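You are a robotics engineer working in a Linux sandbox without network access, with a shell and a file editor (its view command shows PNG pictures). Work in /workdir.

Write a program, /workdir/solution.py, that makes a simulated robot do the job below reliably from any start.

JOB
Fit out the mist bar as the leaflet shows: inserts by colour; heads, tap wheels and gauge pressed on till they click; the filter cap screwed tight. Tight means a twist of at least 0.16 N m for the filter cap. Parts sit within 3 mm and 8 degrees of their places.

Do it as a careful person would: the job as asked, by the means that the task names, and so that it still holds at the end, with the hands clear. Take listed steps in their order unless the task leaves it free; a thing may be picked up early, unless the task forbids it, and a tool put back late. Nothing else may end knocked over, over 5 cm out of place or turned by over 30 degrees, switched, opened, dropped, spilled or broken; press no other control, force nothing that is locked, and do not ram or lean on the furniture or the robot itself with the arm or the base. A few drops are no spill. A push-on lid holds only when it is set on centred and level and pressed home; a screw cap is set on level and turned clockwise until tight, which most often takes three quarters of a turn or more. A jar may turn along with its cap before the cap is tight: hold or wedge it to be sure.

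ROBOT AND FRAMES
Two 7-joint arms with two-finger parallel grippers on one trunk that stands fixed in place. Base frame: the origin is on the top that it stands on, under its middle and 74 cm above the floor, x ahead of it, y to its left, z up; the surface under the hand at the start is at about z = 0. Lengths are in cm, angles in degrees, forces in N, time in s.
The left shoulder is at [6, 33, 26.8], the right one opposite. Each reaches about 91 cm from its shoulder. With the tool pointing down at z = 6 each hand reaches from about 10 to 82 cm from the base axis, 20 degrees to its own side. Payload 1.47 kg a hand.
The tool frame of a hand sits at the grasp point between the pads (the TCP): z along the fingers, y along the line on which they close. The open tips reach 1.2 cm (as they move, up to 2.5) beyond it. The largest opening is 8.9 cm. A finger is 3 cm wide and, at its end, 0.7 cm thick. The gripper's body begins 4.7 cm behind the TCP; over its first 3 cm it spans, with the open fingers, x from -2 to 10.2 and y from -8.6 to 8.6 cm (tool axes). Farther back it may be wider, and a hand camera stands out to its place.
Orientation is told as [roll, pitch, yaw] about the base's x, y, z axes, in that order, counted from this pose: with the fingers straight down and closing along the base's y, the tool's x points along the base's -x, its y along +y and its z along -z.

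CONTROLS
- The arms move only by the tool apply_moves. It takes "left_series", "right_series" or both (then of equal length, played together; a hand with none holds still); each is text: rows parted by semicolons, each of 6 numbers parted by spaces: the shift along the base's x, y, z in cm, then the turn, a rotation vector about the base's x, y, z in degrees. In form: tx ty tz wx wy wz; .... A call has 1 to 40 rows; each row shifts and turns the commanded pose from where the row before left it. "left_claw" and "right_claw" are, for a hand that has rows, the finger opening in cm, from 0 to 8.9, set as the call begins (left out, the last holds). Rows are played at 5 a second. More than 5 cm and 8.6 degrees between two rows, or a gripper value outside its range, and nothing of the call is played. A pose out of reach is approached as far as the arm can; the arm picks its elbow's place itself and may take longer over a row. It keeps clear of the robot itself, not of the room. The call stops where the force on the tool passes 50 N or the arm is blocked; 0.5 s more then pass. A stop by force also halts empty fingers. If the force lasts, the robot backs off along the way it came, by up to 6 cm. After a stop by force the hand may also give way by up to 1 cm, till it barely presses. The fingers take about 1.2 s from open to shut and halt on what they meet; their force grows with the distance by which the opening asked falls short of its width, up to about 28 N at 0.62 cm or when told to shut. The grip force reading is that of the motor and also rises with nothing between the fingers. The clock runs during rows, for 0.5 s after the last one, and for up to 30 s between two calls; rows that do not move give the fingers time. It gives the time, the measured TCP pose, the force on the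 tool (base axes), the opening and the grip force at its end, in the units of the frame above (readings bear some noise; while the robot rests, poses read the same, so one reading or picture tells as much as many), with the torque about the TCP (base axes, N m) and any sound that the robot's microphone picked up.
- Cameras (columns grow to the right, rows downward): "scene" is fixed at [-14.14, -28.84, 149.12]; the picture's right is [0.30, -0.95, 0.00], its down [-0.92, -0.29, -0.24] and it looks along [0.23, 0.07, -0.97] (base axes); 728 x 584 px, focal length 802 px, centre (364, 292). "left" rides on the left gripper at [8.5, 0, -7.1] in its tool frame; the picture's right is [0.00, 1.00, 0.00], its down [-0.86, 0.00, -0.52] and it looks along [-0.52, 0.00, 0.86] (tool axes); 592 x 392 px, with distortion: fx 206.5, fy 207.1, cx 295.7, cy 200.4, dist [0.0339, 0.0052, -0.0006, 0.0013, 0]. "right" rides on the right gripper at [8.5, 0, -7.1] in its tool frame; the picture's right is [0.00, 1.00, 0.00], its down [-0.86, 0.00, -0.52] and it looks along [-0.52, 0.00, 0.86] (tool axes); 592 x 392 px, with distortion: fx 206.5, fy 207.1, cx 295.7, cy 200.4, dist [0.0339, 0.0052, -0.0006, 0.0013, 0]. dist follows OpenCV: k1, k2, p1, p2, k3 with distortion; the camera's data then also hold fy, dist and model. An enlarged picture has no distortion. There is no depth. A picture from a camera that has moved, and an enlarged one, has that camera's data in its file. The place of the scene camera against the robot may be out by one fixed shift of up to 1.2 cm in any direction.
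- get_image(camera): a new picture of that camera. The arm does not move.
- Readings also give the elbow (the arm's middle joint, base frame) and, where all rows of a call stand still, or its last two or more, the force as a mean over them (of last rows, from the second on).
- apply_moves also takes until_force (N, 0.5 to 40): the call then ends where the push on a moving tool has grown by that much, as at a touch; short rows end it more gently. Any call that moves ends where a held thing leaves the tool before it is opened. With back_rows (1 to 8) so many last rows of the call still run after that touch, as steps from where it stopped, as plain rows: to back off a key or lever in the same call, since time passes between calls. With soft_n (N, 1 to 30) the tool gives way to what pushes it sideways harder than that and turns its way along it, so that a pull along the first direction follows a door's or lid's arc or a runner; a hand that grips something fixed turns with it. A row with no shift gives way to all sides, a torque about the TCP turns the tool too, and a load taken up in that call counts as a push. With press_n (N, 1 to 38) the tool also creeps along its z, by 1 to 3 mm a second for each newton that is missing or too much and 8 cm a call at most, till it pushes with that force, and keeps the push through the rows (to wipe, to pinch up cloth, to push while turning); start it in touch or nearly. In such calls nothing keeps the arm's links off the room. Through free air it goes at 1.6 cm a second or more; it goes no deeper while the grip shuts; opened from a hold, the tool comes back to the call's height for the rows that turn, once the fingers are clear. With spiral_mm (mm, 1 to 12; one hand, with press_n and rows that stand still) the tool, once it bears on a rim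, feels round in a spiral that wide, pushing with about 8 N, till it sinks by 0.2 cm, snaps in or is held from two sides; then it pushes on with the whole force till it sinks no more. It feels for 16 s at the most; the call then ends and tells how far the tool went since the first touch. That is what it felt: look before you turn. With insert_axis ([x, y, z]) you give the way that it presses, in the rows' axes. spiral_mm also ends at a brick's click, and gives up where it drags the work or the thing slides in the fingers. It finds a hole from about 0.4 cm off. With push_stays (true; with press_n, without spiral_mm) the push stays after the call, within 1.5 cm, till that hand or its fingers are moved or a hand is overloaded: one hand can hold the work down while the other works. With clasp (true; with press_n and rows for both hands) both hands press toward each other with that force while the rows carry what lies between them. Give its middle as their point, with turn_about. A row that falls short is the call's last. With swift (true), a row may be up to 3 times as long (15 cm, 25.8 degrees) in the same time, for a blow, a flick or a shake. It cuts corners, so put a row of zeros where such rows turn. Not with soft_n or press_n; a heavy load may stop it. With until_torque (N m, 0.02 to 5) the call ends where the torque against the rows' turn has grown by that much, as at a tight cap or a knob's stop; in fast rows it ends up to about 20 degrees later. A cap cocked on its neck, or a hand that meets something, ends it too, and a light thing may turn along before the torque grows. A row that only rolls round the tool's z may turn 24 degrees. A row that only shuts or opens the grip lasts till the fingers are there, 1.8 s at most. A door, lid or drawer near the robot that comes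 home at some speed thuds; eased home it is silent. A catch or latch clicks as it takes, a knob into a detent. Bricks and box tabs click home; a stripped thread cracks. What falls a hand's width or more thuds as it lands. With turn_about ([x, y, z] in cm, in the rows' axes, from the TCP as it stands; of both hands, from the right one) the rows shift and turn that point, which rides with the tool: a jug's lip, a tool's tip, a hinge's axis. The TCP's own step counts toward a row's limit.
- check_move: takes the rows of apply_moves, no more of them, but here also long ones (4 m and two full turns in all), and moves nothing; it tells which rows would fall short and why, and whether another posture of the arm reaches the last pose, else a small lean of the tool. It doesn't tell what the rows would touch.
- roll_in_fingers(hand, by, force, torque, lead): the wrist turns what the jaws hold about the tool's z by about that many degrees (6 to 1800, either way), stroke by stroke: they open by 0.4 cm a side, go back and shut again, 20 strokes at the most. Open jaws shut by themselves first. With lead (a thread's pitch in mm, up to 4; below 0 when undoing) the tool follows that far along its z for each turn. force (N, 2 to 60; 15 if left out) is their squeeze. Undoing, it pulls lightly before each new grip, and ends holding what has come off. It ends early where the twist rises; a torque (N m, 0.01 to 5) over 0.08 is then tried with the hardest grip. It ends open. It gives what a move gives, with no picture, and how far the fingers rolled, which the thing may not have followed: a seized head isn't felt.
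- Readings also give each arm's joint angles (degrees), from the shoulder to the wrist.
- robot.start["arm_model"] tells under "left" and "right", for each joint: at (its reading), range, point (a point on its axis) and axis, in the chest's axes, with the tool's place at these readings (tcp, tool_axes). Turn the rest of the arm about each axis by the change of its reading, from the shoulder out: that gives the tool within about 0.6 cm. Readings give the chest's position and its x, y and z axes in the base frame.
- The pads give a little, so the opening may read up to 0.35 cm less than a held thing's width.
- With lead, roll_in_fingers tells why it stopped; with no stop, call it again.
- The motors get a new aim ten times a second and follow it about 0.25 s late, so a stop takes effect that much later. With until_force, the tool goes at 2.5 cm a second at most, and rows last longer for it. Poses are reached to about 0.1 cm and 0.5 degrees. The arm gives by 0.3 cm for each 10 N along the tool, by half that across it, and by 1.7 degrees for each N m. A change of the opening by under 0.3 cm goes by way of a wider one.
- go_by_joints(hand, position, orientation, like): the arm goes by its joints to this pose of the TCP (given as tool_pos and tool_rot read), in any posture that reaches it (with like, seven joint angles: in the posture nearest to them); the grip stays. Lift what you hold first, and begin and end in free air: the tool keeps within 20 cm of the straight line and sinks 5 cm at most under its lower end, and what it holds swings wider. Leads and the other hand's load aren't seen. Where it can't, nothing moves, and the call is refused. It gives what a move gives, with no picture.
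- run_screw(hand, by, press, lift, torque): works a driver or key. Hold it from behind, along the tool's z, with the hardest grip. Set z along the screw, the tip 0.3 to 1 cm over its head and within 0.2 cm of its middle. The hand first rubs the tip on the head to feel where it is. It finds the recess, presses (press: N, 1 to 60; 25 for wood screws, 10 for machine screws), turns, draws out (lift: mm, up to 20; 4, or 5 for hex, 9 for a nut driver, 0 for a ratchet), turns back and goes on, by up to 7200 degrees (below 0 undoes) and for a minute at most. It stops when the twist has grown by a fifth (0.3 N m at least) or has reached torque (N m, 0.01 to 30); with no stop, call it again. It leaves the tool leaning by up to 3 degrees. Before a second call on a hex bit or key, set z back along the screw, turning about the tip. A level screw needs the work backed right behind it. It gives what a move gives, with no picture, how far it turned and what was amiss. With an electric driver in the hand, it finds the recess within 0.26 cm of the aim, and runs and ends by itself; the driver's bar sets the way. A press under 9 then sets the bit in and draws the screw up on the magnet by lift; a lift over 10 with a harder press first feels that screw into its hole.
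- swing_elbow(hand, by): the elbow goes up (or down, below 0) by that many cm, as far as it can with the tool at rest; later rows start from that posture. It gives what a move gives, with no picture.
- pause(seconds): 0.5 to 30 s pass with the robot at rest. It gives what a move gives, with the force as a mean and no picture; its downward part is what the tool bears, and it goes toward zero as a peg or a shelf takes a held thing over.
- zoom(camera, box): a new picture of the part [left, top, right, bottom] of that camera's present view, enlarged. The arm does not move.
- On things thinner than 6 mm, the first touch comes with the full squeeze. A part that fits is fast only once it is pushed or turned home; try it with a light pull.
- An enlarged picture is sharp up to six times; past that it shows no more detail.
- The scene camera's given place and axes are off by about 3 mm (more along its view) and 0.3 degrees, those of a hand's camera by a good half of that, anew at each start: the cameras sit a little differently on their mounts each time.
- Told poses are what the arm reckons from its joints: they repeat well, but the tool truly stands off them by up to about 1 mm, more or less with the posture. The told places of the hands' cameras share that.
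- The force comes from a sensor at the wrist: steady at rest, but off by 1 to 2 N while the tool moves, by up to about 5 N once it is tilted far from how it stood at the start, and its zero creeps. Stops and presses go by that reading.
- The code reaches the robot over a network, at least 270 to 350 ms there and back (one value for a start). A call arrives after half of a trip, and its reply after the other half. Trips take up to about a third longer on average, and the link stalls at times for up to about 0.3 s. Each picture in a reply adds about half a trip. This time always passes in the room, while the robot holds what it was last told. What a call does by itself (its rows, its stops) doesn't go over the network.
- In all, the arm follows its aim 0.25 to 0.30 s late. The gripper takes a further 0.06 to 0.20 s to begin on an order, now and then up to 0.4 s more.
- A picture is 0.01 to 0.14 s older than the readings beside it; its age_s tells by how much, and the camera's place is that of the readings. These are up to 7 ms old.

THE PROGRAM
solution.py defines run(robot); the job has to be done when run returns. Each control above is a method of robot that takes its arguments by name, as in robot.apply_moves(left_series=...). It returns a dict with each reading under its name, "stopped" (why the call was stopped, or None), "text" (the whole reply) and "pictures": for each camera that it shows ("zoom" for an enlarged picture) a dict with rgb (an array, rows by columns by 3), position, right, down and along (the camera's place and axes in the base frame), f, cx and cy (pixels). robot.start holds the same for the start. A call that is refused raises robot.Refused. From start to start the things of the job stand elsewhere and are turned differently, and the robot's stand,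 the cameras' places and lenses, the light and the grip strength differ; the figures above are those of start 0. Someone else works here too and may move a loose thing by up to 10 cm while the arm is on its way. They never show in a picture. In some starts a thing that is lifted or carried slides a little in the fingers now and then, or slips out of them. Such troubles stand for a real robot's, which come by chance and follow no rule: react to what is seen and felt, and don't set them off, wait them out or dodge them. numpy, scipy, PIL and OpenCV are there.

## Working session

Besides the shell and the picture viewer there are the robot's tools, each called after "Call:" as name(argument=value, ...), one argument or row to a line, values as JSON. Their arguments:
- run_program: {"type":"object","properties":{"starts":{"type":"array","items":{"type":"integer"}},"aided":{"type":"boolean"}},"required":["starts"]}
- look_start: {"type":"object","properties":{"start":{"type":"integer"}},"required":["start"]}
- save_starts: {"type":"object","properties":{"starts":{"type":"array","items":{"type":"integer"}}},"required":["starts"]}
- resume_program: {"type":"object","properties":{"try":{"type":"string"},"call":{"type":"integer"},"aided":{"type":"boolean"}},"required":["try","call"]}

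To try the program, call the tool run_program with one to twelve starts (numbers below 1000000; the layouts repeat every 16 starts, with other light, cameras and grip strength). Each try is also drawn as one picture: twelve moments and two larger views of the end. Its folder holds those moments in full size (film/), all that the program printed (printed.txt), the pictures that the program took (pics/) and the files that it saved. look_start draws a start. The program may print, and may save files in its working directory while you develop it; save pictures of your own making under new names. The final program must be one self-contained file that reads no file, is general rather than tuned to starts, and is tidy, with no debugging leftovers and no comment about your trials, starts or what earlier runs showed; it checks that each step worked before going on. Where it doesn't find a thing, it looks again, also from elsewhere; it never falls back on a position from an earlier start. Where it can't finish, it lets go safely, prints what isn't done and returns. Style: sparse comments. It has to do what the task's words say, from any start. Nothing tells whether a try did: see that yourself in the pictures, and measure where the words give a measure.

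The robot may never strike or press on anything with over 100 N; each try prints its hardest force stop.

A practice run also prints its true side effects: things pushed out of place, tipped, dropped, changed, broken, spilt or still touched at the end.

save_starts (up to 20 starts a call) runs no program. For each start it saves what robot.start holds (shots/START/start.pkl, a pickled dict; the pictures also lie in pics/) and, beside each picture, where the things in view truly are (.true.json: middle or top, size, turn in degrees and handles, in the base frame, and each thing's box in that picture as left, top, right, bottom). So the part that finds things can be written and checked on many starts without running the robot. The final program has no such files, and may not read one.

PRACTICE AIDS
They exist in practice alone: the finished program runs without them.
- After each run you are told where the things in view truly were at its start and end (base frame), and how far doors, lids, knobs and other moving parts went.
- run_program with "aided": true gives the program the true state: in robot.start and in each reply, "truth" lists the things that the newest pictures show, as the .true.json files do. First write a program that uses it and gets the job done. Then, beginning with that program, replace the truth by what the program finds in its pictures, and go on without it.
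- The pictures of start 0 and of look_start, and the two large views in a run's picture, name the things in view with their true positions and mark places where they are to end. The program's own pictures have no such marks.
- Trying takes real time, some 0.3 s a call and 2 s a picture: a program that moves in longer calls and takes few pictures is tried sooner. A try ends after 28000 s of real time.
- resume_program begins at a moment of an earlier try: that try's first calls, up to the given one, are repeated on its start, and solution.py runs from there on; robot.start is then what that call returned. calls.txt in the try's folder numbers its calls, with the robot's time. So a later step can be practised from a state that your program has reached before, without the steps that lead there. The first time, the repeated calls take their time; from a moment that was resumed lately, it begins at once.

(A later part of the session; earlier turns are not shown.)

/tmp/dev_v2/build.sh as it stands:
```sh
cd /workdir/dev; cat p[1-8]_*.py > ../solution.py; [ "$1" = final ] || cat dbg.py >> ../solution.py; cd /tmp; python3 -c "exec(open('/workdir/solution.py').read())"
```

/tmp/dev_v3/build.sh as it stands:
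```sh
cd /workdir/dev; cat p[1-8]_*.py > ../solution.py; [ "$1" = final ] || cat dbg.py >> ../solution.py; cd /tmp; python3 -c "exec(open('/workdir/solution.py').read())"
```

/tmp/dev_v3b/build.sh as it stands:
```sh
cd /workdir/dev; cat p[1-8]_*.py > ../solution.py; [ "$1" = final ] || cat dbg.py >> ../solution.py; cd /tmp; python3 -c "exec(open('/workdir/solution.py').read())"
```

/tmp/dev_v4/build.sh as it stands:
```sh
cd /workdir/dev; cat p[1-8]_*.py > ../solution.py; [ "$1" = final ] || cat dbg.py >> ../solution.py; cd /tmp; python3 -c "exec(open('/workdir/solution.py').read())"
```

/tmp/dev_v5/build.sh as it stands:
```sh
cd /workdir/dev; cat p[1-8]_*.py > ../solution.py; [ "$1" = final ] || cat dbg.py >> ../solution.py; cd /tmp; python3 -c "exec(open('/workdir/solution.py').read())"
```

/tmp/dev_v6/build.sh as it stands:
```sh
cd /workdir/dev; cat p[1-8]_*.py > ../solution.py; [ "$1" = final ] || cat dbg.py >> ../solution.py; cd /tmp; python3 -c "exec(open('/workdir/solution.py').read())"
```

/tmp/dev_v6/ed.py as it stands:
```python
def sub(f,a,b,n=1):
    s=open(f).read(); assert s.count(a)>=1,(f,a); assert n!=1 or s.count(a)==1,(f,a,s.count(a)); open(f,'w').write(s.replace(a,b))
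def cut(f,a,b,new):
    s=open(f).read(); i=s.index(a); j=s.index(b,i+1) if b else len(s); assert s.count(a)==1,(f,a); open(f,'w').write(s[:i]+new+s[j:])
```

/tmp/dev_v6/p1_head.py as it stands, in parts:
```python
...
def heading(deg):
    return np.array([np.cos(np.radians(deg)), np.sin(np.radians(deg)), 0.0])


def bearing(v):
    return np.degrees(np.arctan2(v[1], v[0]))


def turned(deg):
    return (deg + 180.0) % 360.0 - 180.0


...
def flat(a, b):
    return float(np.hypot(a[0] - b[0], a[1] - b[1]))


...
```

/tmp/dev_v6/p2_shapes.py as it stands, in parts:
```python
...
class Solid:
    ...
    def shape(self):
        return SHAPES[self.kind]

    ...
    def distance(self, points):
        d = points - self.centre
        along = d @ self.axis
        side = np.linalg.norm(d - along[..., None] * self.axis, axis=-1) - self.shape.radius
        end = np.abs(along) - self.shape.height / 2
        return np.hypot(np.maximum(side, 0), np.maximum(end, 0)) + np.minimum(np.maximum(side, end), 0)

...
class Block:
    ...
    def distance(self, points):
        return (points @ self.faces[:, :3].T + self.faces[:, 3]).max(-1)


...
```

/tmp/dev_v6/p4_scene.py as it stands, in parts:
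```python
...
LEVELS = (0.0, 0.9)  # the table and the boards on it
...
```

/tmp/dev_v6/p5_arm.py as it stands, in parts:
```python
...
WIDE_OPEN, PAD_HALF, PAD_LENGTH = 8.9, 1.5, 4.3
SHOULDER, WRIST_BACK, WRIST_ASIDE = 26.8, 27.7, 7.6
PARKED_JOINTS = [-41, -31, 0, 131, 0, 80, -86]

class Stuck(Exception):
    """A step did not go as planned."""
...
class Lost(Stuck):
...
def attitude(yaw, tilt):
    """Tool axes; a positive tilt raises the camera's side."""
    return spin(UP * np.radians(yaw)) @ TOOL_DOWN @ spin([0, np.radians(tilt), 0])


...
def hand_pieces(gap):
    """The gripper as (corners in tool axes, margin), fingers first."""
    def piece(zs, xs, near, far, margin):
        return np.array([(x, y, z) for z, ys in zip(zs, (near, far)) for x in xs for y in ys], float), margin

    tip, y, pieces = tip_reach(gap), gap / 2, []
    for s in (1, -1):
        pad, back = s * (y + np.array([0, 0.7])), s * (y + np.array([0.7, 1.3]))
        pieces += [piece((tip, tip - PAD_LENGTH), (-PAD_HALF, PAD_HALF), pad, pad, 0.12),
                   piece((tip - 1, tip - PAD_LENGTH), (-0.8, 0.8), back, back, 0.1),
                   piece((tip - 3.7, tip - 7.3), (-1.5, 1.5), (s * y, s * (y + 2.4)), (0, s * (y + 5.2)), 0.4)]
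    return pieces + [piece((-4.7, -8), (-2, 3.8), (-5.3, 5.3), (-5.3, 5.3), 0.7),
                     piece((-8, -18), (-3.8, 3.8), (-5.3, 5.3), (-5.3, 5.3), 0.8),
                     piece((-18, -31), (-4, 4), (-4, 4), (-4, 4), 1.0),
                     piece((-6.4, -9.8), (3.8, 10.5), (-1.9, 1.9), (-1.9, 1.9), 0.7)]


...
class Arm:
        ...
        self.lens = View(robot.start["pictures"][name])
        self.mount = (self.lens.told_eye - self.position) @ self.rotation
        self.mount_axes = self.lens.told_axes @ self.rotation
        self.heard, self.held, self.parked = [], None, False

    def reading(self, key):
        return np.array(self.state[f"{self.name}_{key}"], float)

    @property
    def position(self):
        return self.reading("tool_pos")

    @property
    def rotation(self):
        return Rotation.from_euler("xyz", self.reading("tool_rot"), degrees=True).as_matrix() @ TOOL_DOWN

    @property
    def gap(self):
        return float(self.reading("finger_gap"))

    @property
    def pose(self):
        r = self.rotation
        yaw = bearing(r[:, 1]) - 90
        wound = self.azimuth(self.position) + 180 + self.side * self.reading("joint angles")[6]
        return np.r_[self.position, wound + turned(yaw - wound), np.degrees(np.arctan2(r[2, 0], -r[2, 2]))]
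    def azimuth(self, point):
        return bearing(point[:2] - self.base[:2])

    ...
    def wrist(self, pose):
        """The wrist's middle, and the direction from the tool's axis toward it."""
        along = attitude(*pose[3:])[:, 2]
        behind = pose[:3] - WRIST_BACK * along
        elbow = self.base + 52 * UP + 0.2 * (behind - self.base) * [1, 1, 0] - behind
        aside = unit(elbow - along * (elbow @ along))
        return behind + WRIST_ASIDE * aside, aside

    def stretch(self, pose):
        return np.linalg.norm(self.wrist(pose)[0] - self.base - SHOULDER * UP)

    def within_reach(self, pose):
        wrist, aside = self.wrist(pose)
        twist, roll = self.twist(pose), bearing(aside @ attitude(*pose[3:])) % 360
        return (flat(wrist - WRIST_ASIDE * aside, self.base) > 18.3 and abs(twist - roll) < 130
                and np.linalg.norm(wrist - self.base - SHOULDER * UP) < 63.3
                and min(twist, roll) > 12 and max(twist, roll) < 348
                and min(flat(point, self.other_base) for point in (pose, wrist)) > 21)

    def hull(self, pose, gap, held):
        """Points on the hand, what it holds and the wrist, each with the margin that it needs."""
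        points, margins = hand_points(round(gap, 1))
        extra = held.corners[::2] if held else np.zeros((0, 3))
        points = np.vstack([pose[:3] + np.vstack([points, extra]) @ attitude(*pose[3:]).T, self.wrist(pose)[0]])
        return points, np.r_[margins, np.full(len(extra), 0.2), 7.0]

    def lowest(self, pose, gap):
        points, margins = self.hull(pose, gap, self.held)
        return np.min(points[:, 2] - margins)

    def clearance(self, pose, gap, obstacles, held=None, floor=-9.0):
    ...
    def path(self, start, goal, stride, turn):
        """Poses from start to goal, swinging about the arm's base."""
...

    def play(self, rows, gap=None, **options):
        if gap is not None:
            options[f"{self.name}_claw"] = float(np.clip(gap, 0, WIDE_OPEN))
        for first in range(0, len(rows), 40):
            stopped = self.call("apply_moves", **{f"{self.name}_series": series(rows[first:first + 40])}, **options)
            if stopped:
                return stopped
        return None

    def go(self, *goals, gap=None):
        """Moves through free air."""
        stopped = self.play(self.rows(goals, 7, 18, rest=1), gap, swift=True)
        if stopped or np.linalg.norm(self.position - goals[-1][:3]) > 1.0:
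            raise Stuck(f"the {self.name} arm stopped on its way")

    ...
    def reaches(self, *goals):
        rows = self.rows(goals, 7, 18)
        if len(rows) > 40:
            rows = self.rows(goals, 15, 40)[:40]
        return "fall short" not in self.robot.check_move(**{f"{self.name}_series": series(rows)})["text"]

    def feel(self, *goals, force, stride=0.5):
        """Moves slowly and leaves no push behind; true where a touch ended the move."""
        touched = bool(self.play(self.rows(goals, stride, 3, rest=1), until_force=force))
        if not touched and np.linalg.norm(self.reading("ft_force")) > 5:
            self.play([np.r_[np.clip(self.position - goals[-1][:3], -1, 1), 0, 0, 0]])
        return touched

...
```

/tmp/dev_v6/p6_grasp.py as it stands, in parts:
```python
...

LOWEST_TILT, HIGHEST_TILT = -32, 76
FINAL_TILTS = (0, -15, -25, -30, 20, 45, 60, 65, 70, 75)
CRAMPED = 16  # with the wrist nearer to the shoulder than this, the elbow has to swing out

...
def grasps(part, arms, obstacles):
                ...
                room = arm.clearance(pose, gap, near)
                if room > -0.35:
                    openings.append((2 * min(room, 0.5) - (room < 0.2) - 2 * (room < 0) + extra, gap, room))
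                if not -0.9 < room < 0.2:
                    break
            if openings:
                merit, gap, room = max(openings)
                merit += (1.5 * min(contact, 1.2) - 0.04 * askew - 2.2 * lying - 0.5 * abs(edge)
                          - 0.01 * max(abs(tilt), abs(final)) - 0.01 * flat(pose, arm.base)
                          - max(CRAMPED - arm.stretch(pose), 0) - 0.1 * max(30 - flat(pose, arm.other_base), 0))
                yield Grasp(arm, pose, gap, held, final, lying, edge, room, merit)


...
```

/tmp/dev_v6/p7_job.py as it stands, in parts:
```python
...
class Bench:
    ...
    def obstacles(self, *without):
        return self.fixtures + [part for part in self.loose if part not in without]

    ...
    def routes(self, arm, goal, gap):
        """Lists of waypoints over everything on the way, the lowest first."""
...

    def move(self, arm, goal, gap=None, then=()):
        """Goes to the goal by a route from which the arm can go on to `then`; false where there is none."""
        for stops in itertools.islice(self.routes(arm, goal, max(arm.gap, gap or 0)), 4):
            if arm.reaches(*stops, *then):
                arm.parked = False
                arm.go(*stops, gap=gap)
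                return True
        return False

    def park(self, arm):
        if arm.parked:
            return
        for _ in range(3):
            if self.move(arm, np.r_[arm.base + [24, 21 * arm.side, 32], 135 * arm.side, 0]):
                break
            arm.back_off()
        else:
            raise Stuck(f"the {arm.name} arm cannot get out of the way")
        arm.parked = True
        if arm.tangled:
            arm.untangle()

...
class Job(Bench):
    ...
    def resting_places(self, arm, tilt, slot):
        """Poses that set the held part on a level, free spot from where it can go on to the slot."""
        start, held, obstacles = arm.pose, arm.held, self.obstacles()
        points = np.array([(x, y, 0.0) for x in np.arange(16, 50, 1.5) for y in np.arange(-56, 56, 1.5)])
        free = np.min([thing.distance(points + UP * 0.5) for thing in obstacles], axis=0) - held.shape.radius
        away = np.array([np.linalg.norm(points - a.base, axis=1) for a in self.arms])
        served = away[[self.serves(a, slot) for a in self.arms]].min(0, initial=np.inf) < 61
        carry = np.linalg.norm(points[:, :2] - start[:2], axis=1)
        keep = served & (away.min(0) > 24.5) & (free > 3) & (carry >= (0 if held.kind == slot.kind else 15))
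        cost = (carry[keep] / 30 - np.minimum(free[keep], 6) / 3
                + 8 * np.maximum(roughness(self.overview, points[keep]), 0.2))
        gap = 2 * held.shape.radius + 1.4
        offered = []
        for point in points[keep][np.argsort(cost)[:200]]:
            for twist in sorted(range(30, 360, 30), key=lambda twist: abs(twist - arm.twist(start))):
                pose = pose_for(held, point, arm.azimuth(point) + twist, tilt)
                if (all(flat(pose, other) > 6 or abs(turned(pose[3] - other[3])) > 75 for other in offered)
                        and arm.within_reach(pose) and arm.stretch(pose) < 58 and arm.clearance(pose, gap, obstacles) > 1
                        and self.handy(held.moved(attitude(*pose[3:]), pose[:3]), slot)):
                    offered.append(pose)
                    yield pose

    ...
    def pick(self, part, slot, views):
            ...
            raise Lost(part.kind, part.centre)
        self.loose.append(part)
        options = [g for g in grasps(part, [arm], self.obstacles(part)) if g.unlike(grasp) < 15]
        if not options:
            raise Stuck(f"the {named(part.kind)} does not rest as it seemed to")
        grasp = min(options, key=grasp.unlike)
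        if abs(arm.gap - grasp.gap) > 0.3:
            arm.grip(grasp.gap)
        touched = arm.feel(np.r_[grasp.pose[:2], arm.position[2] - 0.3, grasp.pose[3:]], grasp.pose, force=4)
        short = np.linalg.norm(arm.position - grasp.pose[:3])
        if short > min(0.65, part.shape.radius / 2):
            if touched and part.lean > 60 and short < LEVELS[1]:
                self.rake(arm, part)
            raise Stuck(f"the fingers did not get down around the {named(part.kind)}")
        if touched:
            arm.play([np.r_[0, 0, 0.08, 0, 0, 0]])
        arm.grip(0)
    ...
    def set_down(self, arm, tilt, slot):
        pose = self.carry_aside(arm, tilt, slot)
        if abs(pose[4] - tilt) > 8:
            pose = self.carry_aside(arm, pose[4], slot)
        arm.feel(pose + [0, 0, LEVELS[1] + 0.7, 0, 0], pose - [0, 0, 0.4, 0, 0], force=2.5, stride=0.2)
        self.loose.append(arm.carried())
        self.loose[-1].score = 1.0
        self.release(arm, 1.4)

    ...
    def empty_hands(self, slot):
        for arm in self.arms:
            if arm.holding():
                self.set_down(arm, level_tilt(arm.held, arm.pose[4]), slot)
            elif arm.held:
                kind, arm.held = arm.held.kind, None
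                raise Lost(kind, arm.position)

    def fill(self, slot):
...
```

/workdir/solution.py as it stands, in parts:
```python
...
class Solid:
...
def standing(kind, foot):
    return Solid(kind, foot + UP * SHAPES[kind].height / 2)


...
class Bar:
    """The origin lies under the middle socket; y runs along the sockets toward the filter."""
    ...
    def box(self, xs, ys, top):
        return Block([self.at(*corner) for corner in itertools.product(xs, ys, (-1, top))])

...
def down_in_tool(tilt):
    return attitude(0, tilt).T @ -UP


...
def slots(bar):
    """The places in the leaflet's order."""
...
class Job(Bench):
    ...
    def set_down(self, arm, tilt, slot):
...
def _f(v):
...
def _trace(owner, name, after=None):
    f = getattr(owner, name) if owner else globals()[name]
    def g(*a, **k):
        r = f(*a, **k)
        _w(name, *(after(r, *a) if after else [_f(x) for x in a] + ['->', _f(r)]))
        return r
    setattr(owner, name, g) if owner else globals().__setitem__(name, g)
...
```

```bash
cd /workdir/dev; cat > /tmp/k/e1.py <<'EOF'
import sys; sys.path.insert(0,'/workdir/dev')
from ed import *
f='p5_arm.py'
sub(f,"SHOULDER, WRIST_BACK, WRIST_ASIDE = 26.8, 27.7, 7.6\n",
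      "SHOULDER, WRIST_BACK, WRIST_ASIDE = 26.8, 24.7, 7.6\nHOUSING_HALF, HOUSING_RADIUS = 5.5, 4.5\n")
sub(f,"""                     piece((-18, -31), (-4, 4), (-4, 4), (-4, 4), 1.0),
""","""                     piece((-18, -28.5), (-4, 4), (-4, 4), (-4, 4), 1.0),
                     piece((-9.3, -14), (-5.8, -3.8), (-2.2, 2.2), (-2.2, 2.2), 0.4),
""")
sub(f,"""    @property
    def pose(self):
        r = self.rotation
        yaw = bearing(r[:, 1]) - 90
        wound = self.azimuth(self.position) + 180 + self.side * self.reading("joint angles")[6]
""","""    @property
    def roll(self):
        \"\"\"The bearing of the wrist from the tool's axis, in tool axes.\"\"\"
        return 180 + self.side * self.reading("joint angles")[6]

    @property
    def pose(self):
        r = self.rotation
        yaw, wound = bearing(r[:, 1]) - 90, self.azimuth(self.position) + self.roll
""")
sub(f,'''        """The wrist's middle, and the direction from the tool's axis toward it."""''',
      '''        """The wrist's middle with the elbow up, and the direction from the tool's axis toward it."""''')
sub(f,"""    def stretch(self, pose):
""","""    def housing(self, pose, roll=None):
        \"\"\"Points along the wrist's crosswise housing, at that roll or else at the likely one.\"\"\"
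        axes = attitude(*pose[3:])
        aside = self.wrist(pose)[1] if roll is None else axes @ heading(roll)
        middle = pose[:3] - WRIST_BACK * axes[:, 2] + WRIST_ASIDE * aside
        return middle + np.outer((-1, 0, 1), HOUSING_HALF * np.cross(axes[:, 2], aside))

    def stretch(self, pose):
""")
sub(f,"self.base) > 18.3 and","self.base) > 17.8 and")
sub(f,"""        points = np.vstack([pose[:3] + np.vstack([points, extra]) @ attitude(*pose[3:]).T, self.wrist(pose)[0]])
        return points, np.r_[margins, np.full(len(extra), 0.2), 7.0]

    def lowest(self, pose, gap):
        points, margins = self.hull(pose, gap, self.held)
        return np.min(points[:, 2] - margins)
""","""        points = np.vstack([pose[:3] + np.vstack([points, extra]) @ attitude(*pose[3:]).T, self.housing(pose)])
        return points, np.r_[margins, np.full(len(extra), 0.2), np.full(3, HOUSING_RADIUS + 0.5)]

    def lowest(self, pose, gap):
        \"\"\"The height of the lowest point of hand and wrist, whichever way the wrist is turned.\"\"\"
        points, margins = self.hull(pose, gap, self.held)
        return min(np.min(points[:, 2] - margins), self.housing(pose, 145)[:, 2].min() - HOUSING_RADIUS)
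""")
sub(f,"""    def play(self, rows, gap=None, **options):
""","""    def play(self, rows, gap=None, **options):
        self.parked = False
""")
f='p6_grasp.py'
sub(f,"""LOWEST_TILT, HIGHEST_TILT = -32, 76
FINAL_TILTS = (0, -15, -25, -30, 20, 45, 60, 65, 70, 75)
CRAMPED = 16 ""","""LOWEST_TILT, HIGHEST_TILT = -32, 71
STEEP, VERY_STEEP = 40, 62  # from these tilts on, the wrist can hang down to the parts, and to the table
FINAL_TILTS = (0, -15, -25, -30, 20, 45, 60, 65, 70)
CRAMPED = 15 """)
sub(f,"""- 0.01 * max(abs(tilt), abs(final)) - 0.01 * flat(pose, arm.base)
""","""- 0.01 * max(abs(tilt), abs(final)) - 0.08 * max(max(tilt, final) - VERY_STEEP, 0)
                          - 0.01 * flat(pose, arm.base)
""")
f='p7_job.py'
cut(f,"    def move(self, arm, goal, gap=None, then=()):","    def park(self, arm):",'''    def wrist_clear(self, arm, pose):
        """Whether the wrist, turned as it is now, would have room at that pose."""
        points = arm.housing(pose, arm.roll)
        room = [thing.distance(points).min() for thing in self.obstacles() if thing not in self.stands]
        return pose[4] < STEEP or min(points[:, 2].min() - LEVELS[1], *room) > HOUSING_RADIUS

    def sink(self, arm, goal, last):
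        """Lowers a steep hand in steps while the wrist would have room at the last pose; else takes it away."""
        for pose in arm.path(arm.pose, goal, 3, 18):
            if not self.wrist_clear(arm, last):
                self.park(arm)
                return False
            arm.go(pose)
        return True

    def touch_down(self, arm, *goals, **options):
        if not self.wrist_clear(arm, goals[-1]):
            raise Stuck(f"the {arm.name} wrist has no room")
        return arm.feel(*goals, **options)

    def move(self, arm, goal, gap=None, then=()):
        """Goes to the goal by a route from which the arm can go on to `then`; false where there is none."""
        for stops in itertools.islice(self.routes(arm, goal, max(arm.gap, gap or 0)), 4):
            if arm.reaches(*stops, *then):
                if goal[4] >= STEEP:
                    arm.go(arm.pose, *stops[:-1], gap=gap)
                    return self.sink(arm, goal, [goal, *then][-1])
                arm.go(*stops, gap=gap)
                return True
        return False

''')
sub(f,"""        gap = 2 * held.shape.radius + 1.4
        offered = []
""","""        gap = 2 * held.shape.radius + 1.4
        twists = [t for t in range(30, 360, 30) if tilt < VERY_STEEP or abs(t - 180) > 75]  # these keep the wrist up
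        offered = []
""")
sub(f,"sorted(range(30, 360, 30), key=lambda twist","sorted(twists, key=lambda twist")
sub(f,"touched = arm.feel(np.r_[grasp.pose[:2]","touched = self.touch_down(arm, np.r_[grasp.pose[:2]")
sub(f,"        arm.feel(pose + [0, 0, LEVELS[1] + 0.7, 0, 0], pose - [0, 0, 0.4, 0, 0], force=2.5, stride=0.2)",
      "        self.touch_down(arm, pose + [0, 0, LEVELS[1] + 0.7, 0, 0], pose - [0, 0, 0.4, 0, 0], force=2.5, stride=0.2)")
sub(f,"""                if arm.held:
                    arm.feel(""","""                if arm.held:
                    if arm.pose[4] > STEEP:
                        self.park(arm)
                    arm.feel(""")
EOF
python3 /tmp/k/e1.py && sh build.sh && cat mockall.sh mock_extra.py; sed -n '/if openings:/,/yield/p' p6_grasp.py
```

```text
cd /workdir/dev; ls worlds | sed 's/.pkl//' | sort -n | xargs -P2 -I{} sh -c "python3 mock.py {} $1 $2 2>&1 | uniq | tail -${N:-6} > /tmp/mock_out{}.txt"; for k in $(ls worlds | sed 's/.pkl//' | sort -n); do cat /tmp/mock_out$k.txt; done
def _check(s,**o):
    n='left' if 'left_series' in o else 'right'; a=s.A[n]; rows=np.array([r.split() for r in o[n+'_series'].split(';')],float)
    p,R=a.position,a.rotation; pts=hand_points(round(a.gap,1))[0]
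    for r in rows:
        p=p+r[:3]; R=spin(np.radians(r[3:]))@R; w=p+pts@R.T
        need=8.3 if abs(a.azimuth(p))<45 else 7.7
        if (np.hypot(*(w-a.base)[:,:2].T)<np.where(w[:,2]<9.5,need,7.0)).any(): return dict(text='the hand would fall short: row ... body')
    return dict(text='')
Mock.check_move=_check
if os.environ.get('RAND'):
    g=np.random.default_rng(int(os.environ['RAND'])); _log=open(f'/tmp/mockr{os.environ["RAND"]}.txt','w')
    pool=[]
    for j in range(16):
        w=pickle.load(open(f'/workdir/dev/worlds/{j}.pkl','rb'))
        pool+=[(p[0],p[1]-[0,w['bar'][0][1],0],abs(p[2][2])<.5) for p in w['parts']]
    grp=lambda kd:kd in INSERTS+('head',)
    W.clear()
    for kd in ['cap','gauge','screen']+['wheel']*5+['head']*5+['red','red','blue','blue','yellow']:
        while True:
            cand=[q for q in pool if grp(q[0])==grp(kd)]; q=cand[g.integers(len(cand))]
            c=q[1]+[0,BAR.origin[1],0]+g.normal(0,2.5,3); c[2]=.5
            lying=kd!='cap' and (q[2] or g.random()<.02)
            p=Solid(kd,c,heading(g.uniform(0,360)) if lying else UP.copy(),1.0); r=max(p.shape.radius,p.shape.height/2*lying)
            gap=lambda B: min(b.distance(c) for b in B)-r
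            if (gap(BAR.blocks())>1.5 and gap(_L)>2.2 and gap(_C)>-.2 and min(flat(c,[6,s*33]) for s in (1,-1))-r>8+2*lying and 6<c[0]<66 and abs(c[1])<68
                and all(flat(c,o.centre)-r-o.shape.radius>2.2 for o in W)): break
        dy=c[1]-BAR.origin[1]; c[2]=p.depth+0.9*(24<c[0]<50 and (-42<dy<-16 or 23<dy<49)); W.append(p)
            if openings:
                merit, gap, room = max(openings)
                merit += (1.5 * min(contact, 1.2) - 0.04 * askew - 2.2 * lying - 0.5 * abs(edge)
                          - 0.01 * max(abs(tilt), abs(final)) - 0.08 * max(max(tilt, final) - VERY_STEEP, 0)
                          - 0.01 * flat(pose, arm.base)
                          - max(CRAMPED - arm.stretch(pose), 0) - 0.1 * max(30 - flat(pose, arm.other_base), 0))
                yield Grasp(arm, pose, gap, held, final, lying, edge, room, merit)
```

```bash
cd /workdir/dev; python3 - <<'EOF'
from ed import *
sub('p6_grasp.py',"""- 0.01 * max(abs(tilt), abs(final)) - 0.08 * max(max(tilt, final) - VERY_STEEP, 0)
                          - 0.01 * flat(pose, arm.base)
""","""- 0.01 * (max(abs(tilt), abs(final)) + flat(pose, arm.base)) - 0.08 * max(tilt - VERY_STEEP, 0)
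""")
EOF
sh build.sh; tail -32 ../runs/023_start76/solution.py; (sh mockall.sh > /tmp/mockall.txt 2>&1 &) 
```

```text
    class P:
        def check_move(self, **k): T.append(ck(**k)); return T[-1]
    rb, s.robot = s.robot, P()
    try: r = _reach(s, *a)
    finally: s.robot = rb
    if not r: _w(f"  #{_n[0]} check {_f(s)} {_f(a)}", T[0]['text'][20:170])
    return r
Arm.call = _c; Arm.picture = _p; Arm.reaches = _r
_trace(Job, 'survey', lambda r, j: [_f(j.bar), _f(j.loose), _f([a.fix * [1, 1, 1, 57, 57, 57] for a in j.arms])])
for _k in ('examine', 'pick', 'fit', 'press', 'search', 'rake', 'retake', 'glance'): _trace(Job, _k)
_trace(None, 'locate', lambda r, g, v: [_f(g), len(v), '->', _f(r)])
_trace(None, 'in_fingers', lambda r, g, *a: [_f(g), '->', _f(r)])
_trace(Job, 'measure_held', lambda r, j, a, v: [_f(a.held), f'tilt {level_tilt(a.held, 0):.1f}'])
_trace(None, 'fit_bar', lambda r, *a: [_f(r), _f(a[1][0].fix * [1, 1, 1, 57, 57, 57])])
_trace(None, 'hollowness', lambda r, *a: [_f(r)])
_run = run
def run(robot):
    try: _run(robot)
    except Exception: _w(traceback.format_exc()); raise

def run(robot):
    first = robot.start
    class P:
        start = first
        def __getattr__(s, k): return getattr(robot, k)
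    p = P()
    st = dict(first); st['pictures'] = {n: robot.get_image(camera=n)['pictures'][n] for n in ('left', 'right')}
    if 'arm_model' not in st: st['arm_model'] = {'left': {'point': [0, [6, 33, 0]]}, 'right': {'point': [0, [6, -33, 0]]}}
    p.start = st
    j = Job(p); a = j.arms[1]
    print(a.pose, a.stretch(a.pose))
    j.park(a); print(a.pose, a.parked)
```

```bash
pkill xargs; pkill -f mock.py; cd /workdir/dev; cat > mocks.sh <<'EOF'
# runs mocks on a frozen copy: mocks.sh "layout numbers" | mocks.sh "random seeds" r
D=/tmp/mk3; mkdir -p $D; cp /workdir/solution.py $D/sol.py; sed 's#/workdir/solution.py#/tmp/mk3/sol.py#' /workdir/dev/mock.py > $D/mock.py
if [ "$2" = r ]; then echo $1 | tr ' ' '\n' | xargs -P2 -I{} sh -c "RAND={} python3 $D/mock.py \$(({} % 16)) 2>&1 | uniq | tail -12 > $D/r{}.txt"
else echo $1 | tr ' ' '\n' | xargs -P2 -I{} sh -c "python3 $D/mock.py {} 2>&1 | uniq | tail -12 > $D/l{}.txt"; fi
EOF
(sh mocks.sh "$(seq 0 15)" > /dev/null 2>&1 &); sleep 2
cat >> ../solution.py <<'EOF'

def run(robot):
    global roughness
    first = robot.start
    class P:
        def __getattr__(s, k): return getattr(robot, k)
    p = P()
    st = dict(first); st['pictures'] = {n: robot.get_image(camera=n)['pictures'][n] for n in ('left', 'right')}
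    if 'arm_model' not in st: st['arm_model'] = {'left': {'point': [0, [6, 33, 0]]}, 'right': {'point': [0, [6, -33, 0]]}}
    p.start = st
    j = Job(p); a = j.arms[0]; j.arms[1].parked = True
    j.bar = Bar(np.array([41.19, 4.35, 0]), 4.07, ['red', 'blue', 'yellow', 'blue', 'red'])
    j.furniture = [j.bar.box((8, 28), (-17, 27), 5)]
    j.loose = [standing('head', np.array([24, 3.7, 0])), standing('cap', np.array([14, 44, 0])), standing('gauge', np.array([50, 50, 0]))][:1]
    roughness = lambda v, pts: np.zeros(len(pts))
    a.held = Solid('wheel', np.array([-0.9, 0, 2.1]), -down_in_tool(75))
    normal = j.resting_places
    def places(arm, tilt, slot):
        yield np.array([44.35, 37.22, 2.5, 153.87, 70.0])
        yield from normal(arm, tilt, slot)
    j.resting_places = places
    _trace(Job, 'wrist_clear', lambda r, j, a, p: [_f(p), _f(a.housing(p, a.roll)), r])
    j.set_down(a, 70, slots(j.bar)[2])
    j.park(a)
EOF
grep survey ../runs/024_start92/log.txt | cut -c1-1200
```

```text
survey <bar [41.23 4.34] 4.12> [<gauge [36.37 59.66 1.46] l0.3 h-100 s0.98> <red [7.27 -11.61 1.80] l0.2 h-62 s0.95> <yellow [22.28 -10.44 1.53] l0.8 h35 s0.92> <wheel [18.40 32.29 0.99] l0.0 h77 s0.91> <wheel [26.77 40.24 1.83] l0.1 h-38 s0.90> <cap [11.07 43.89 1.80] l0.1 h35 s0.88> <wheel [31.82 37.55 1.89] l0.1 h60 s0.88> <red [33.01 -21.45 2.40] l0.2 h-45 s0.87> <wheel [28.03 22.38 0.88] l0.5 h94 s0.86> <wheel [26.81 54.30 0.99] l0.0 h-46 s0.84> <head [15.35 -13.57 2.75] l0.3 h-43 s0.79> <head [59.80 -22.75 2.78] l0.7 h-163 s0.77> <head [13.43 -23.16 2.78] l0.2 h-179 s0.75> <head [47.94 -19.16 3.57] l0.3 h-2 s0.69> <blue [27.31 -25.47 2.32] l0.3 h103 s0.68> <head [24.04 3.63 3.12] l0.5 h177 s0.68> <blue [33.12 -13.23 2.35] l0.6 h94 s0.66> <screen [65.48 28.67 2.28] l0.3 h115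 s0.49> <screen [68.09 29.00 1.61] l90.0 h148 s0.47>] [[-0.16 0.25 0.10 -0.13 -0.04 -0.04] [-0.08 -0.03 -0.20 0.01 0.16 0.05]]
```

Call:
resume_program(
  try="024_start92",
  call=150,
)

```text
start 92: the program ran to its end; ended at 289 s after 17 calls; force stops 0; side effects: none; picture: runs/025_start92/film.png
truly, at the start (base frame, cm): mist bar middle [39.3, 9.5, 2.8], turned -86.0 degrees; blue flow insert middle [33.2, -13.3, 2.4], turned 22.0 degrees; yellow flow insert middle [22.3, -10.5, 1.5], turned -126.0 degrees; blue flow insert middle [27.4, -25.5, 2.4], turned -117.0 degrees; red flow insert middle [33.1, -21.5, 2.4], turned -90.0 degrees; filter screen middle [65.6, 28.7, 2.1], turned 64.0 degrees; mist head middle [60.0, -22.8, 2.7], turned 178.0 degrees; tap wheel middle [28.0, 22.4, 0.9], turned -108.0 degrees; mist head middle [48.0, -19.2, 3.6], turned 124.0 degrees; tap wheel middle [18.4, 32.4, 0.9], turned 117.0 degrees; mist head middle [13.5, -23.2, 2.7], turned 159.0 degrees; tap wheel middle [26.8, 54.4, 0.9], turned 24.0 degrees; mist head middle [24.0, 3.7, 2.7], turned -135.0 degrees; tap wheel middle [31.9, 37.7, 1.8], turned 96.0 degrees; mist head middle [15.4, -13.6, 2.7], turned -64.0 degrees; tap wheel middle [26.8, 40.3, 1.8], turned 17.0 degrees
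truly, at the end (base frame, cm): mist bar middle [39.3, 9.5, 2.8], turned -86.0 degrees; blue flow insert middle [33.2, -13.3, 2.4], turned 22.0 degrees; yellow flow insert middle [22.3, -10.5, 1.5], turned -126.0 degrees; blue flow insert middle [27.4, -25.5, 2.4], turned -117.0 degrees; red flow insert middle [33.1, -21.5, 2.4], turned -90.0 degrees; tap wheel middle [37.4, -4.7, 3.9], turned 176.0 degrees; tap wheel middle [29.5, 53.8, 0.9], turned -88.0 degrees; mist head middle [13.5, -23.2, 2.7], turned 159.0 degrees; tap wheel middle [36.5, 8.5, 3.9], turned -63.0 degrees; mist head middle [24.0, 3.7, 2.7], turned -135.0 degrees; tap wheel middle [37.1, -0.3, 3.9], turned 48.0 degrees; mist head middle [15.4, -13.6, 2.7], turned -64.0 degrees; tap wheel middle [36.8, 4.1, 3.9], turned -43.0 degrees; filter cap middle [11.0, 44.0, 1.6], turned -134.0 degrees; pressure gauge middle [36.5, 59.8, 1.4], turned -135.0 degrees; yellow painting shirt middle [38.9, -43.0, 3.3], its own corners (two of the hem, then the upper outer ends) [[30.5, -43.9, 0.2], [37.5, -42.6, 0.1], [43.4, -52.7, 0.1], [32.9, -35.6, 0.1]], the middle of its top edge [47.6, -45.6, 0.2], 21% lying open
```

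```bash
cd /workdir; cut -c1-260 runs/025_start92/log.txt; sh dev/build.sh; cat /tmp/mk3/l*.txt
```

```text
  #2 266.3 L [44.29 37.23 13.49 153.71 70.10] F[1.6, 0.0, -0.5] g2.35 j[68, -52, -125, 167, -65]  
wrist_clear [44.35 37.22 2.50 153.87 70.00] [[18.68 39.90 8.16] [19.66 44.39 5.15] [20.64 48.88 2.13]] False
  #4 269.2 L [30.02 53.91 32.00 135.00 0.20] F[0.3, 0.1, -0.5] g2.35 j[35, -58, -46, 127, -38]  
  #5 271.8 L [30.09 53.91 32.04 134.90 0.10] F[0.0, 0.1, -0.3] g2.35 j[-41, -31, 0, 130, 0] {'hand': 'left', 'position': [30.02, 53.91, 32.0], 'orientation': [0.1, 0.2, 135.0], 'like': [-41, -31, 0, 131, 0, 80, -86]} 
  #7 274.5 L [28.35 54.75 13.44 131.13 70.20] F[1.4, -0.4, -0.5] g2.35 j[-39, 19, -42, 135, 53]  
wrist_clear [28.40 54.75 2.52 131.11 70.00] [[17.40 71.92 19.32] [13.07 68.89 17.78] [8.75 65.85 16.25]] True
  #8 275.8 L [28.40 54.76 10.57 131.11 70.00] F[1.4, -0.4, -0.6] g2.35 j[-40, 24, -40, 134, 56]  
wrist_clear [28.40 54.75 2.52 131.11 70.00] [[17.82 72.39 19.10] [13.50 69.19 17.92] [9.18 66.00 16.74]] True
  #9 277.2 L [28.42 54.75 7.51 131.01 70.00] F[1.3, -0.3, -0.7] g2.35 j[-42, 30, -38, 133, 58]  
wrist_clear [28.40 54.75 2.52 131.11 70.00] [[18.19 72.84 18.85] [13.90 69.50 18.01] [9.62 66.16 17.18]] True
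  #10 278.5 L [28.32 54.78 4.64 131.36 70.20] F[1.4, -0.4, -0.5] g2.35 j[-44, 35, -36, 131, 60]  
  #11 pic
in_fingers <wheel [29.43 53.53 3.08] l4.8 h-51 s0.00> -> <wheel [29.43 53.23 3.15] l4.8 h-51 s0.92>
measure_held <wheel [-0.76 0.20 2.29] l105.0 h-0 s0.92> tilt -15.0
wrist_clear [28.27 55.16 1.84 131.11 74.00] [[17.68 74.47 16.44] [13.46 70.99 15.92] [9.24 67.50 15.39]] True
  #12 282.5 L [28.32 55.17 3.00 131.20 73.90] F[2.7, -1.8, 4.8] g2.35 j[-52, 40, -28, 127, 59] {'until_force': 2.5} ['stopped in row 12 (left hand): the force on the tool changed by as much as was asked; the commanded pose now l']
  #13 284.8 L [28.32 55.17 2.99 131.30 73.80] F[1.5, -0.5, -0.7] g3.75 j[-52, 40, -28, 127, 59] {'left_claw': 3.75} 
  #15 288.9 L [29.95 53.90 31.97 135.10 0.10] F[0.3, 0.1, -0.1] g3.75 j[-44, -31, 2, 131, 1]  
layout 0: fitted 18 calls 467 pics 95 clock 680 cpu 67
layout 1: fitted 18 calls 436 pics 87 clock 635 cpu 82
layout 2: fitted 18 calls 415 pics 83 clock 608 cpu 75
layout 3: fitted 18 calls 434 pics 87 clock 633 cpu 77
layout 4: fitted 18 calls 439 pics 89 clock 654 cpu 62
layout 5: fitted 18 calls 393 pics 77 clock 578 cpu 61
layout 6: fitted 18 calls 428 pics 85 clock 623 cpu 86
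layout 7: fitted 18 calls 450 pics 92 clock 651 cpu 80
layout 8: fitted 18 calls 425 pics 86 clock 618 cpu 76
NEAR right [ 20.7  17.7  11.  298.9  -0. ] -0.53
layout 9: fitted 18 calls 428 pics 86 clock 623 cpu 70
```

```bash
sleep 200; cat /tmp/mk3/l1[0-5].txt; grep -n "R \[2[0-9.]* 1[0-9.]* " /tmp/mock9.txt | cut -c1-150; grep -n "R \[2[0-9.]* 1[0-9.]* " /workdir/runs/021_start57/log.txt | cut -c1-150; grep "^pick" /tmp/mock9.txt | cut -c1-170
```

```text
layout 10: fitted 18 calls 424 pics 86 clock 622 cpu 97
layout 11: fitted 18 calls 440 pics 87 clock 643 cpu 80
layout 12: fitted 18 calls 415 pics 83 clock 614 cpu 66
layout 13: fitted 18 calls 446 pics 90 clock 647 cpu 72
there is no way to grip the yellow insert
the right wrist has no room
layout 14: fitted 18 calls 813 pics 130 clock 820 cpu 113
no cap is to be found
Not done: the cap 28.0 cm along the bar from the first socket
layout 15: fitted 17 calls 854 pics 187 clock 1034 cpu 69
53:  #69 75.5 R [23.32 12.83 15.64 298.87 -0.00] F[0.0, 0.0, 0.0] g3.20 j[0, 0, 0, 0, 0]  
56:  #72 77.9 R [20.65 17.73 5.72 298.87 -0.00] F[0.0, 0.0, 0.0] g4.00 j[0, 0, 0, 0, 0] {'right_claw': 4.0} 
58:  #74 80.9 R [20.65 17.73 3.01 298.87 -0.00] F[0.0, 0.0, 0.0] g4.00 j[0, 0, 0, 0, 0] {'until_force': 4} 
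59:  #75 82.4 R [20.65 17.73 3.01 298.87 -0.00] F[0.0, 0.0, 0.0] g2.30 j[0, 0, 0, 0, 0] {'right_claw': 0.0} 
60:  #69 114.9 R [23.39 12.44 15.68 298.60 0.10] F[0.0, 0.2, 0.1] g3.28 j[34, 9, 36, 120, -7]  
66:  #72 119.2 R [20.60 17.63 5.68 298.60 -0.20] F[-0.1, 0.2, 0.0] g3.96 j[45, 28, 31, 114, -21] {'right_claw': 4.000001163203465} 
69:  #74 122.8 R [20.62 17.80 3.07 299.10 0.10] F[-0.1, -0.1, 0.1] g3.96 j[46, 31, 29, 114, -24] {'until_force': 4} 
70:  #75 124.9 R [20.63 17.80 3.10 299.10 0.10] F[-0.1, -0.1, 0.3] g2.40 j[46, 31, 29, 114, -24] {'right_claw': 0.0} 
pick  <wheel [28.43 -4.28 0.86] l0.0 h0 s0.90> <wheel y-8.8> [] -> <right [28.43 -4.28 3.01 292.00 0.00] gap4.0 fin0 e0 room1.95 held[0.00 0.00 2.15]>
pick  <wheel [20.65 17.73 0.86] l0.0 h0 s0.90> <wheel y-4.4> [] -> <right [20.65 17.73 3.01 298.87 0.00] gap4.0 fin0 e0 room2.36 held[0.00 0.00 2.15]>
pick  <wheel [40.26 28.60 1.76] l0.0 h0 s0.90> <wheel y0.0> [] -> <left [40.26 28.60 3.91 127.70 0.00] gap4.0 fin0 e0 room2.15 held[0.00 0.00 2.15]>
pick  <wheel [38.98 33.89 1.76] l0.0 h0 s0.90> <wheel y4.4> [] -> <left [38.98 33.89 3.91 136.56 0.00] gap4.0 fin0 e0 room1.05 held[0.00 0.00 2.15]>
pick  <wheel [31.24 48.59 0.86] l0.0 h0 s0.90> <wheel y8.8> [] -> <left [31.24 48.59 3.01 151.70 0.00] gap4.0 fin0 e0 room6.26 held[0.00 0.00 2.15]>
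pick  <red [27.58 -31.48 2.40] l0.0 h0 s0.90> <red y-8.8> [] -> <right [27.58 -31.48 5.37 244.05 0.00] gap2.8 fin0 e0 room1.38 held[0.00 0.00 2.97]>
pick  <blue [36.73 -27.40 2.40] l0.0 h0 s0.90> <blue y-4.4> [] -> <right [36.73 -27.40 5.37 235.34 0.00] gap2.8 fin0 e0 room1.28 held[0.00 0.00 2.97]>
pick  <yellow [23.07 -29.84 2.40] l0.0 h0 s0.90> <yellow y0.0> [] -> <right [23.17 -29.69 4.63 235.51 -15.00] gap2.8 fin-15 e0 room1.12 held[0.40 0.00 2.20]>
pick  <yellow [31.00 -30.50 1.50] l0.0 h0 s0.90> <yellow y0.0> [] -> <right [31.00 -30.50 4.47 230.73 0.00] gap2.8 fin0 e0 room1.99 held[0.00 0.00 2.97]>
pick  <blue [22.92 -38.26 2.40] l0.0 h0 s0.90> <blue y4.4> [] -> <right [23.08 -38.17 4.63 207.78 -15.00] gap2.8 fin-15 e0 room4.81 held[0.40 0.00 2.20]>
pick  <blue [31.00 -36.50 1.50] l0.0 h0 s0.90> <blue y4.4> [] -> <right [31.00 -36.50 4.47 217.06 0.00] gap2.8 fin0 e0 room4.54 held[0.00 0.00 2.97]>
pick  <red [8.57 -22.06 1.50] l0.0 h0 s0.90> <red y8.8> [] -> <right [8.56 -21.86 3.83 271.69 -25.00] gap2.8 fin-25 e0 room0.70 held[0.80 0.00 2.20]>
pick  <red [31.00 -30.50 1.50] l0.0 h0 s0.90> <red y8.8> [] -> <right [31.00 -30.50 4.47 230.73 0.00] gap2.8 fin0 e0 room1.99 held[0.00 0.00 2.97]>
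pick  <head [35.91 -21.32 3.60] l0.0 h0 s0.90> <head y-8.8> [] -> <right [35.91 -21.32 5.00 261.33 0.00] gap4.4 fin0 e0 room2.46 held[0.00 0.00 1.40]>
pick  <head [26.49 -13.03 2.70] l0.0 h0 s0.90> <head y-4.4> [] -> <right [26.49 -13.03 4.10 269.25 0.00] gap4.4 fin0 e0 room2.98 held[0.00 0.00 1.40]>
pick  <head [18.26 -5.33 2.70] l0.0 h0 s0.90> <head y0.0> [] -> <right [18.26 -5.33 4.10 291.08 0.00] gap4.4 fin0 e0 room10.62 held[0.00 0.00 1.40]>
pick  <head [24.59 -24.64 3.60] l0.0 h0 s0.90> <head y4.4> [] -> <right [25.10 -23.31 4.67 249.22 -15.00] gap4.4 fin-15 e0 room4.43 held[-1.10 0.00 1.40]>
pick  <head [29.50 -24.50 2.70] l0.0 h0 s0.90> <head y4.4> [] -> <right [29.50 -24.50 4.10 244.89 0.00] gap4.4 fin0 e0 room5.10 held[0.00 0.00 1.40]>
pick  <head [14.09 -44.59 2.70] l0.0 h0 s0.90> <head y8.8> [] -> <right [15.25 -44.79 3.81 170.01 -25.00] gap4.4 fin-25 e0 room2.31 held[-0.60 0.00 1.50]>
pick  <head [20.50 -53.00 2.70] l0.0 h0 s0.90> <head y8.8> [] -> <right [20.50 -53.00 4.10 170.99 0.00] gap4.4 fin0 e0 room2.38 held[0.00 0.00 1.40]>
pick  <gauge [23.24 35.38 2.25] l0.0 h0 s0.90> <gauge y13.8> [] -> <left [23.15 35.44 4.56 142.88 -15.00] gap5.2 fin-15 e0 room3.63 held[0.70 0.00 2.20]>
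pick  <gauge [29.50 43.00 1.35] l0.0 h0 s0.90> <gauge y13.8> [] -> <left [29.50 43.00 3.54 143.05 0.00] gap5.2 fin0 e0 room4.10 held[0.00 0.00 2.19]>
pick  <screen [34.07 34.74 3.00] l0.0 h0 s0.90> <screen y19.2> [] -> <left [34.07 34.74 6.46 108.56 0.00] gap4.0 fin0 e0 room12.93 held[0.00 0.00 3.46]>
pick  <cap [29.14 15.45 1.60] l0.0 h0 s0.90> <cap y19.2> [] -> <left [29.14 15.45 3.90 67.86 0.00] gap6.5 fin0 e0 room2.23 held[0.00 0.00 2.30]>
```

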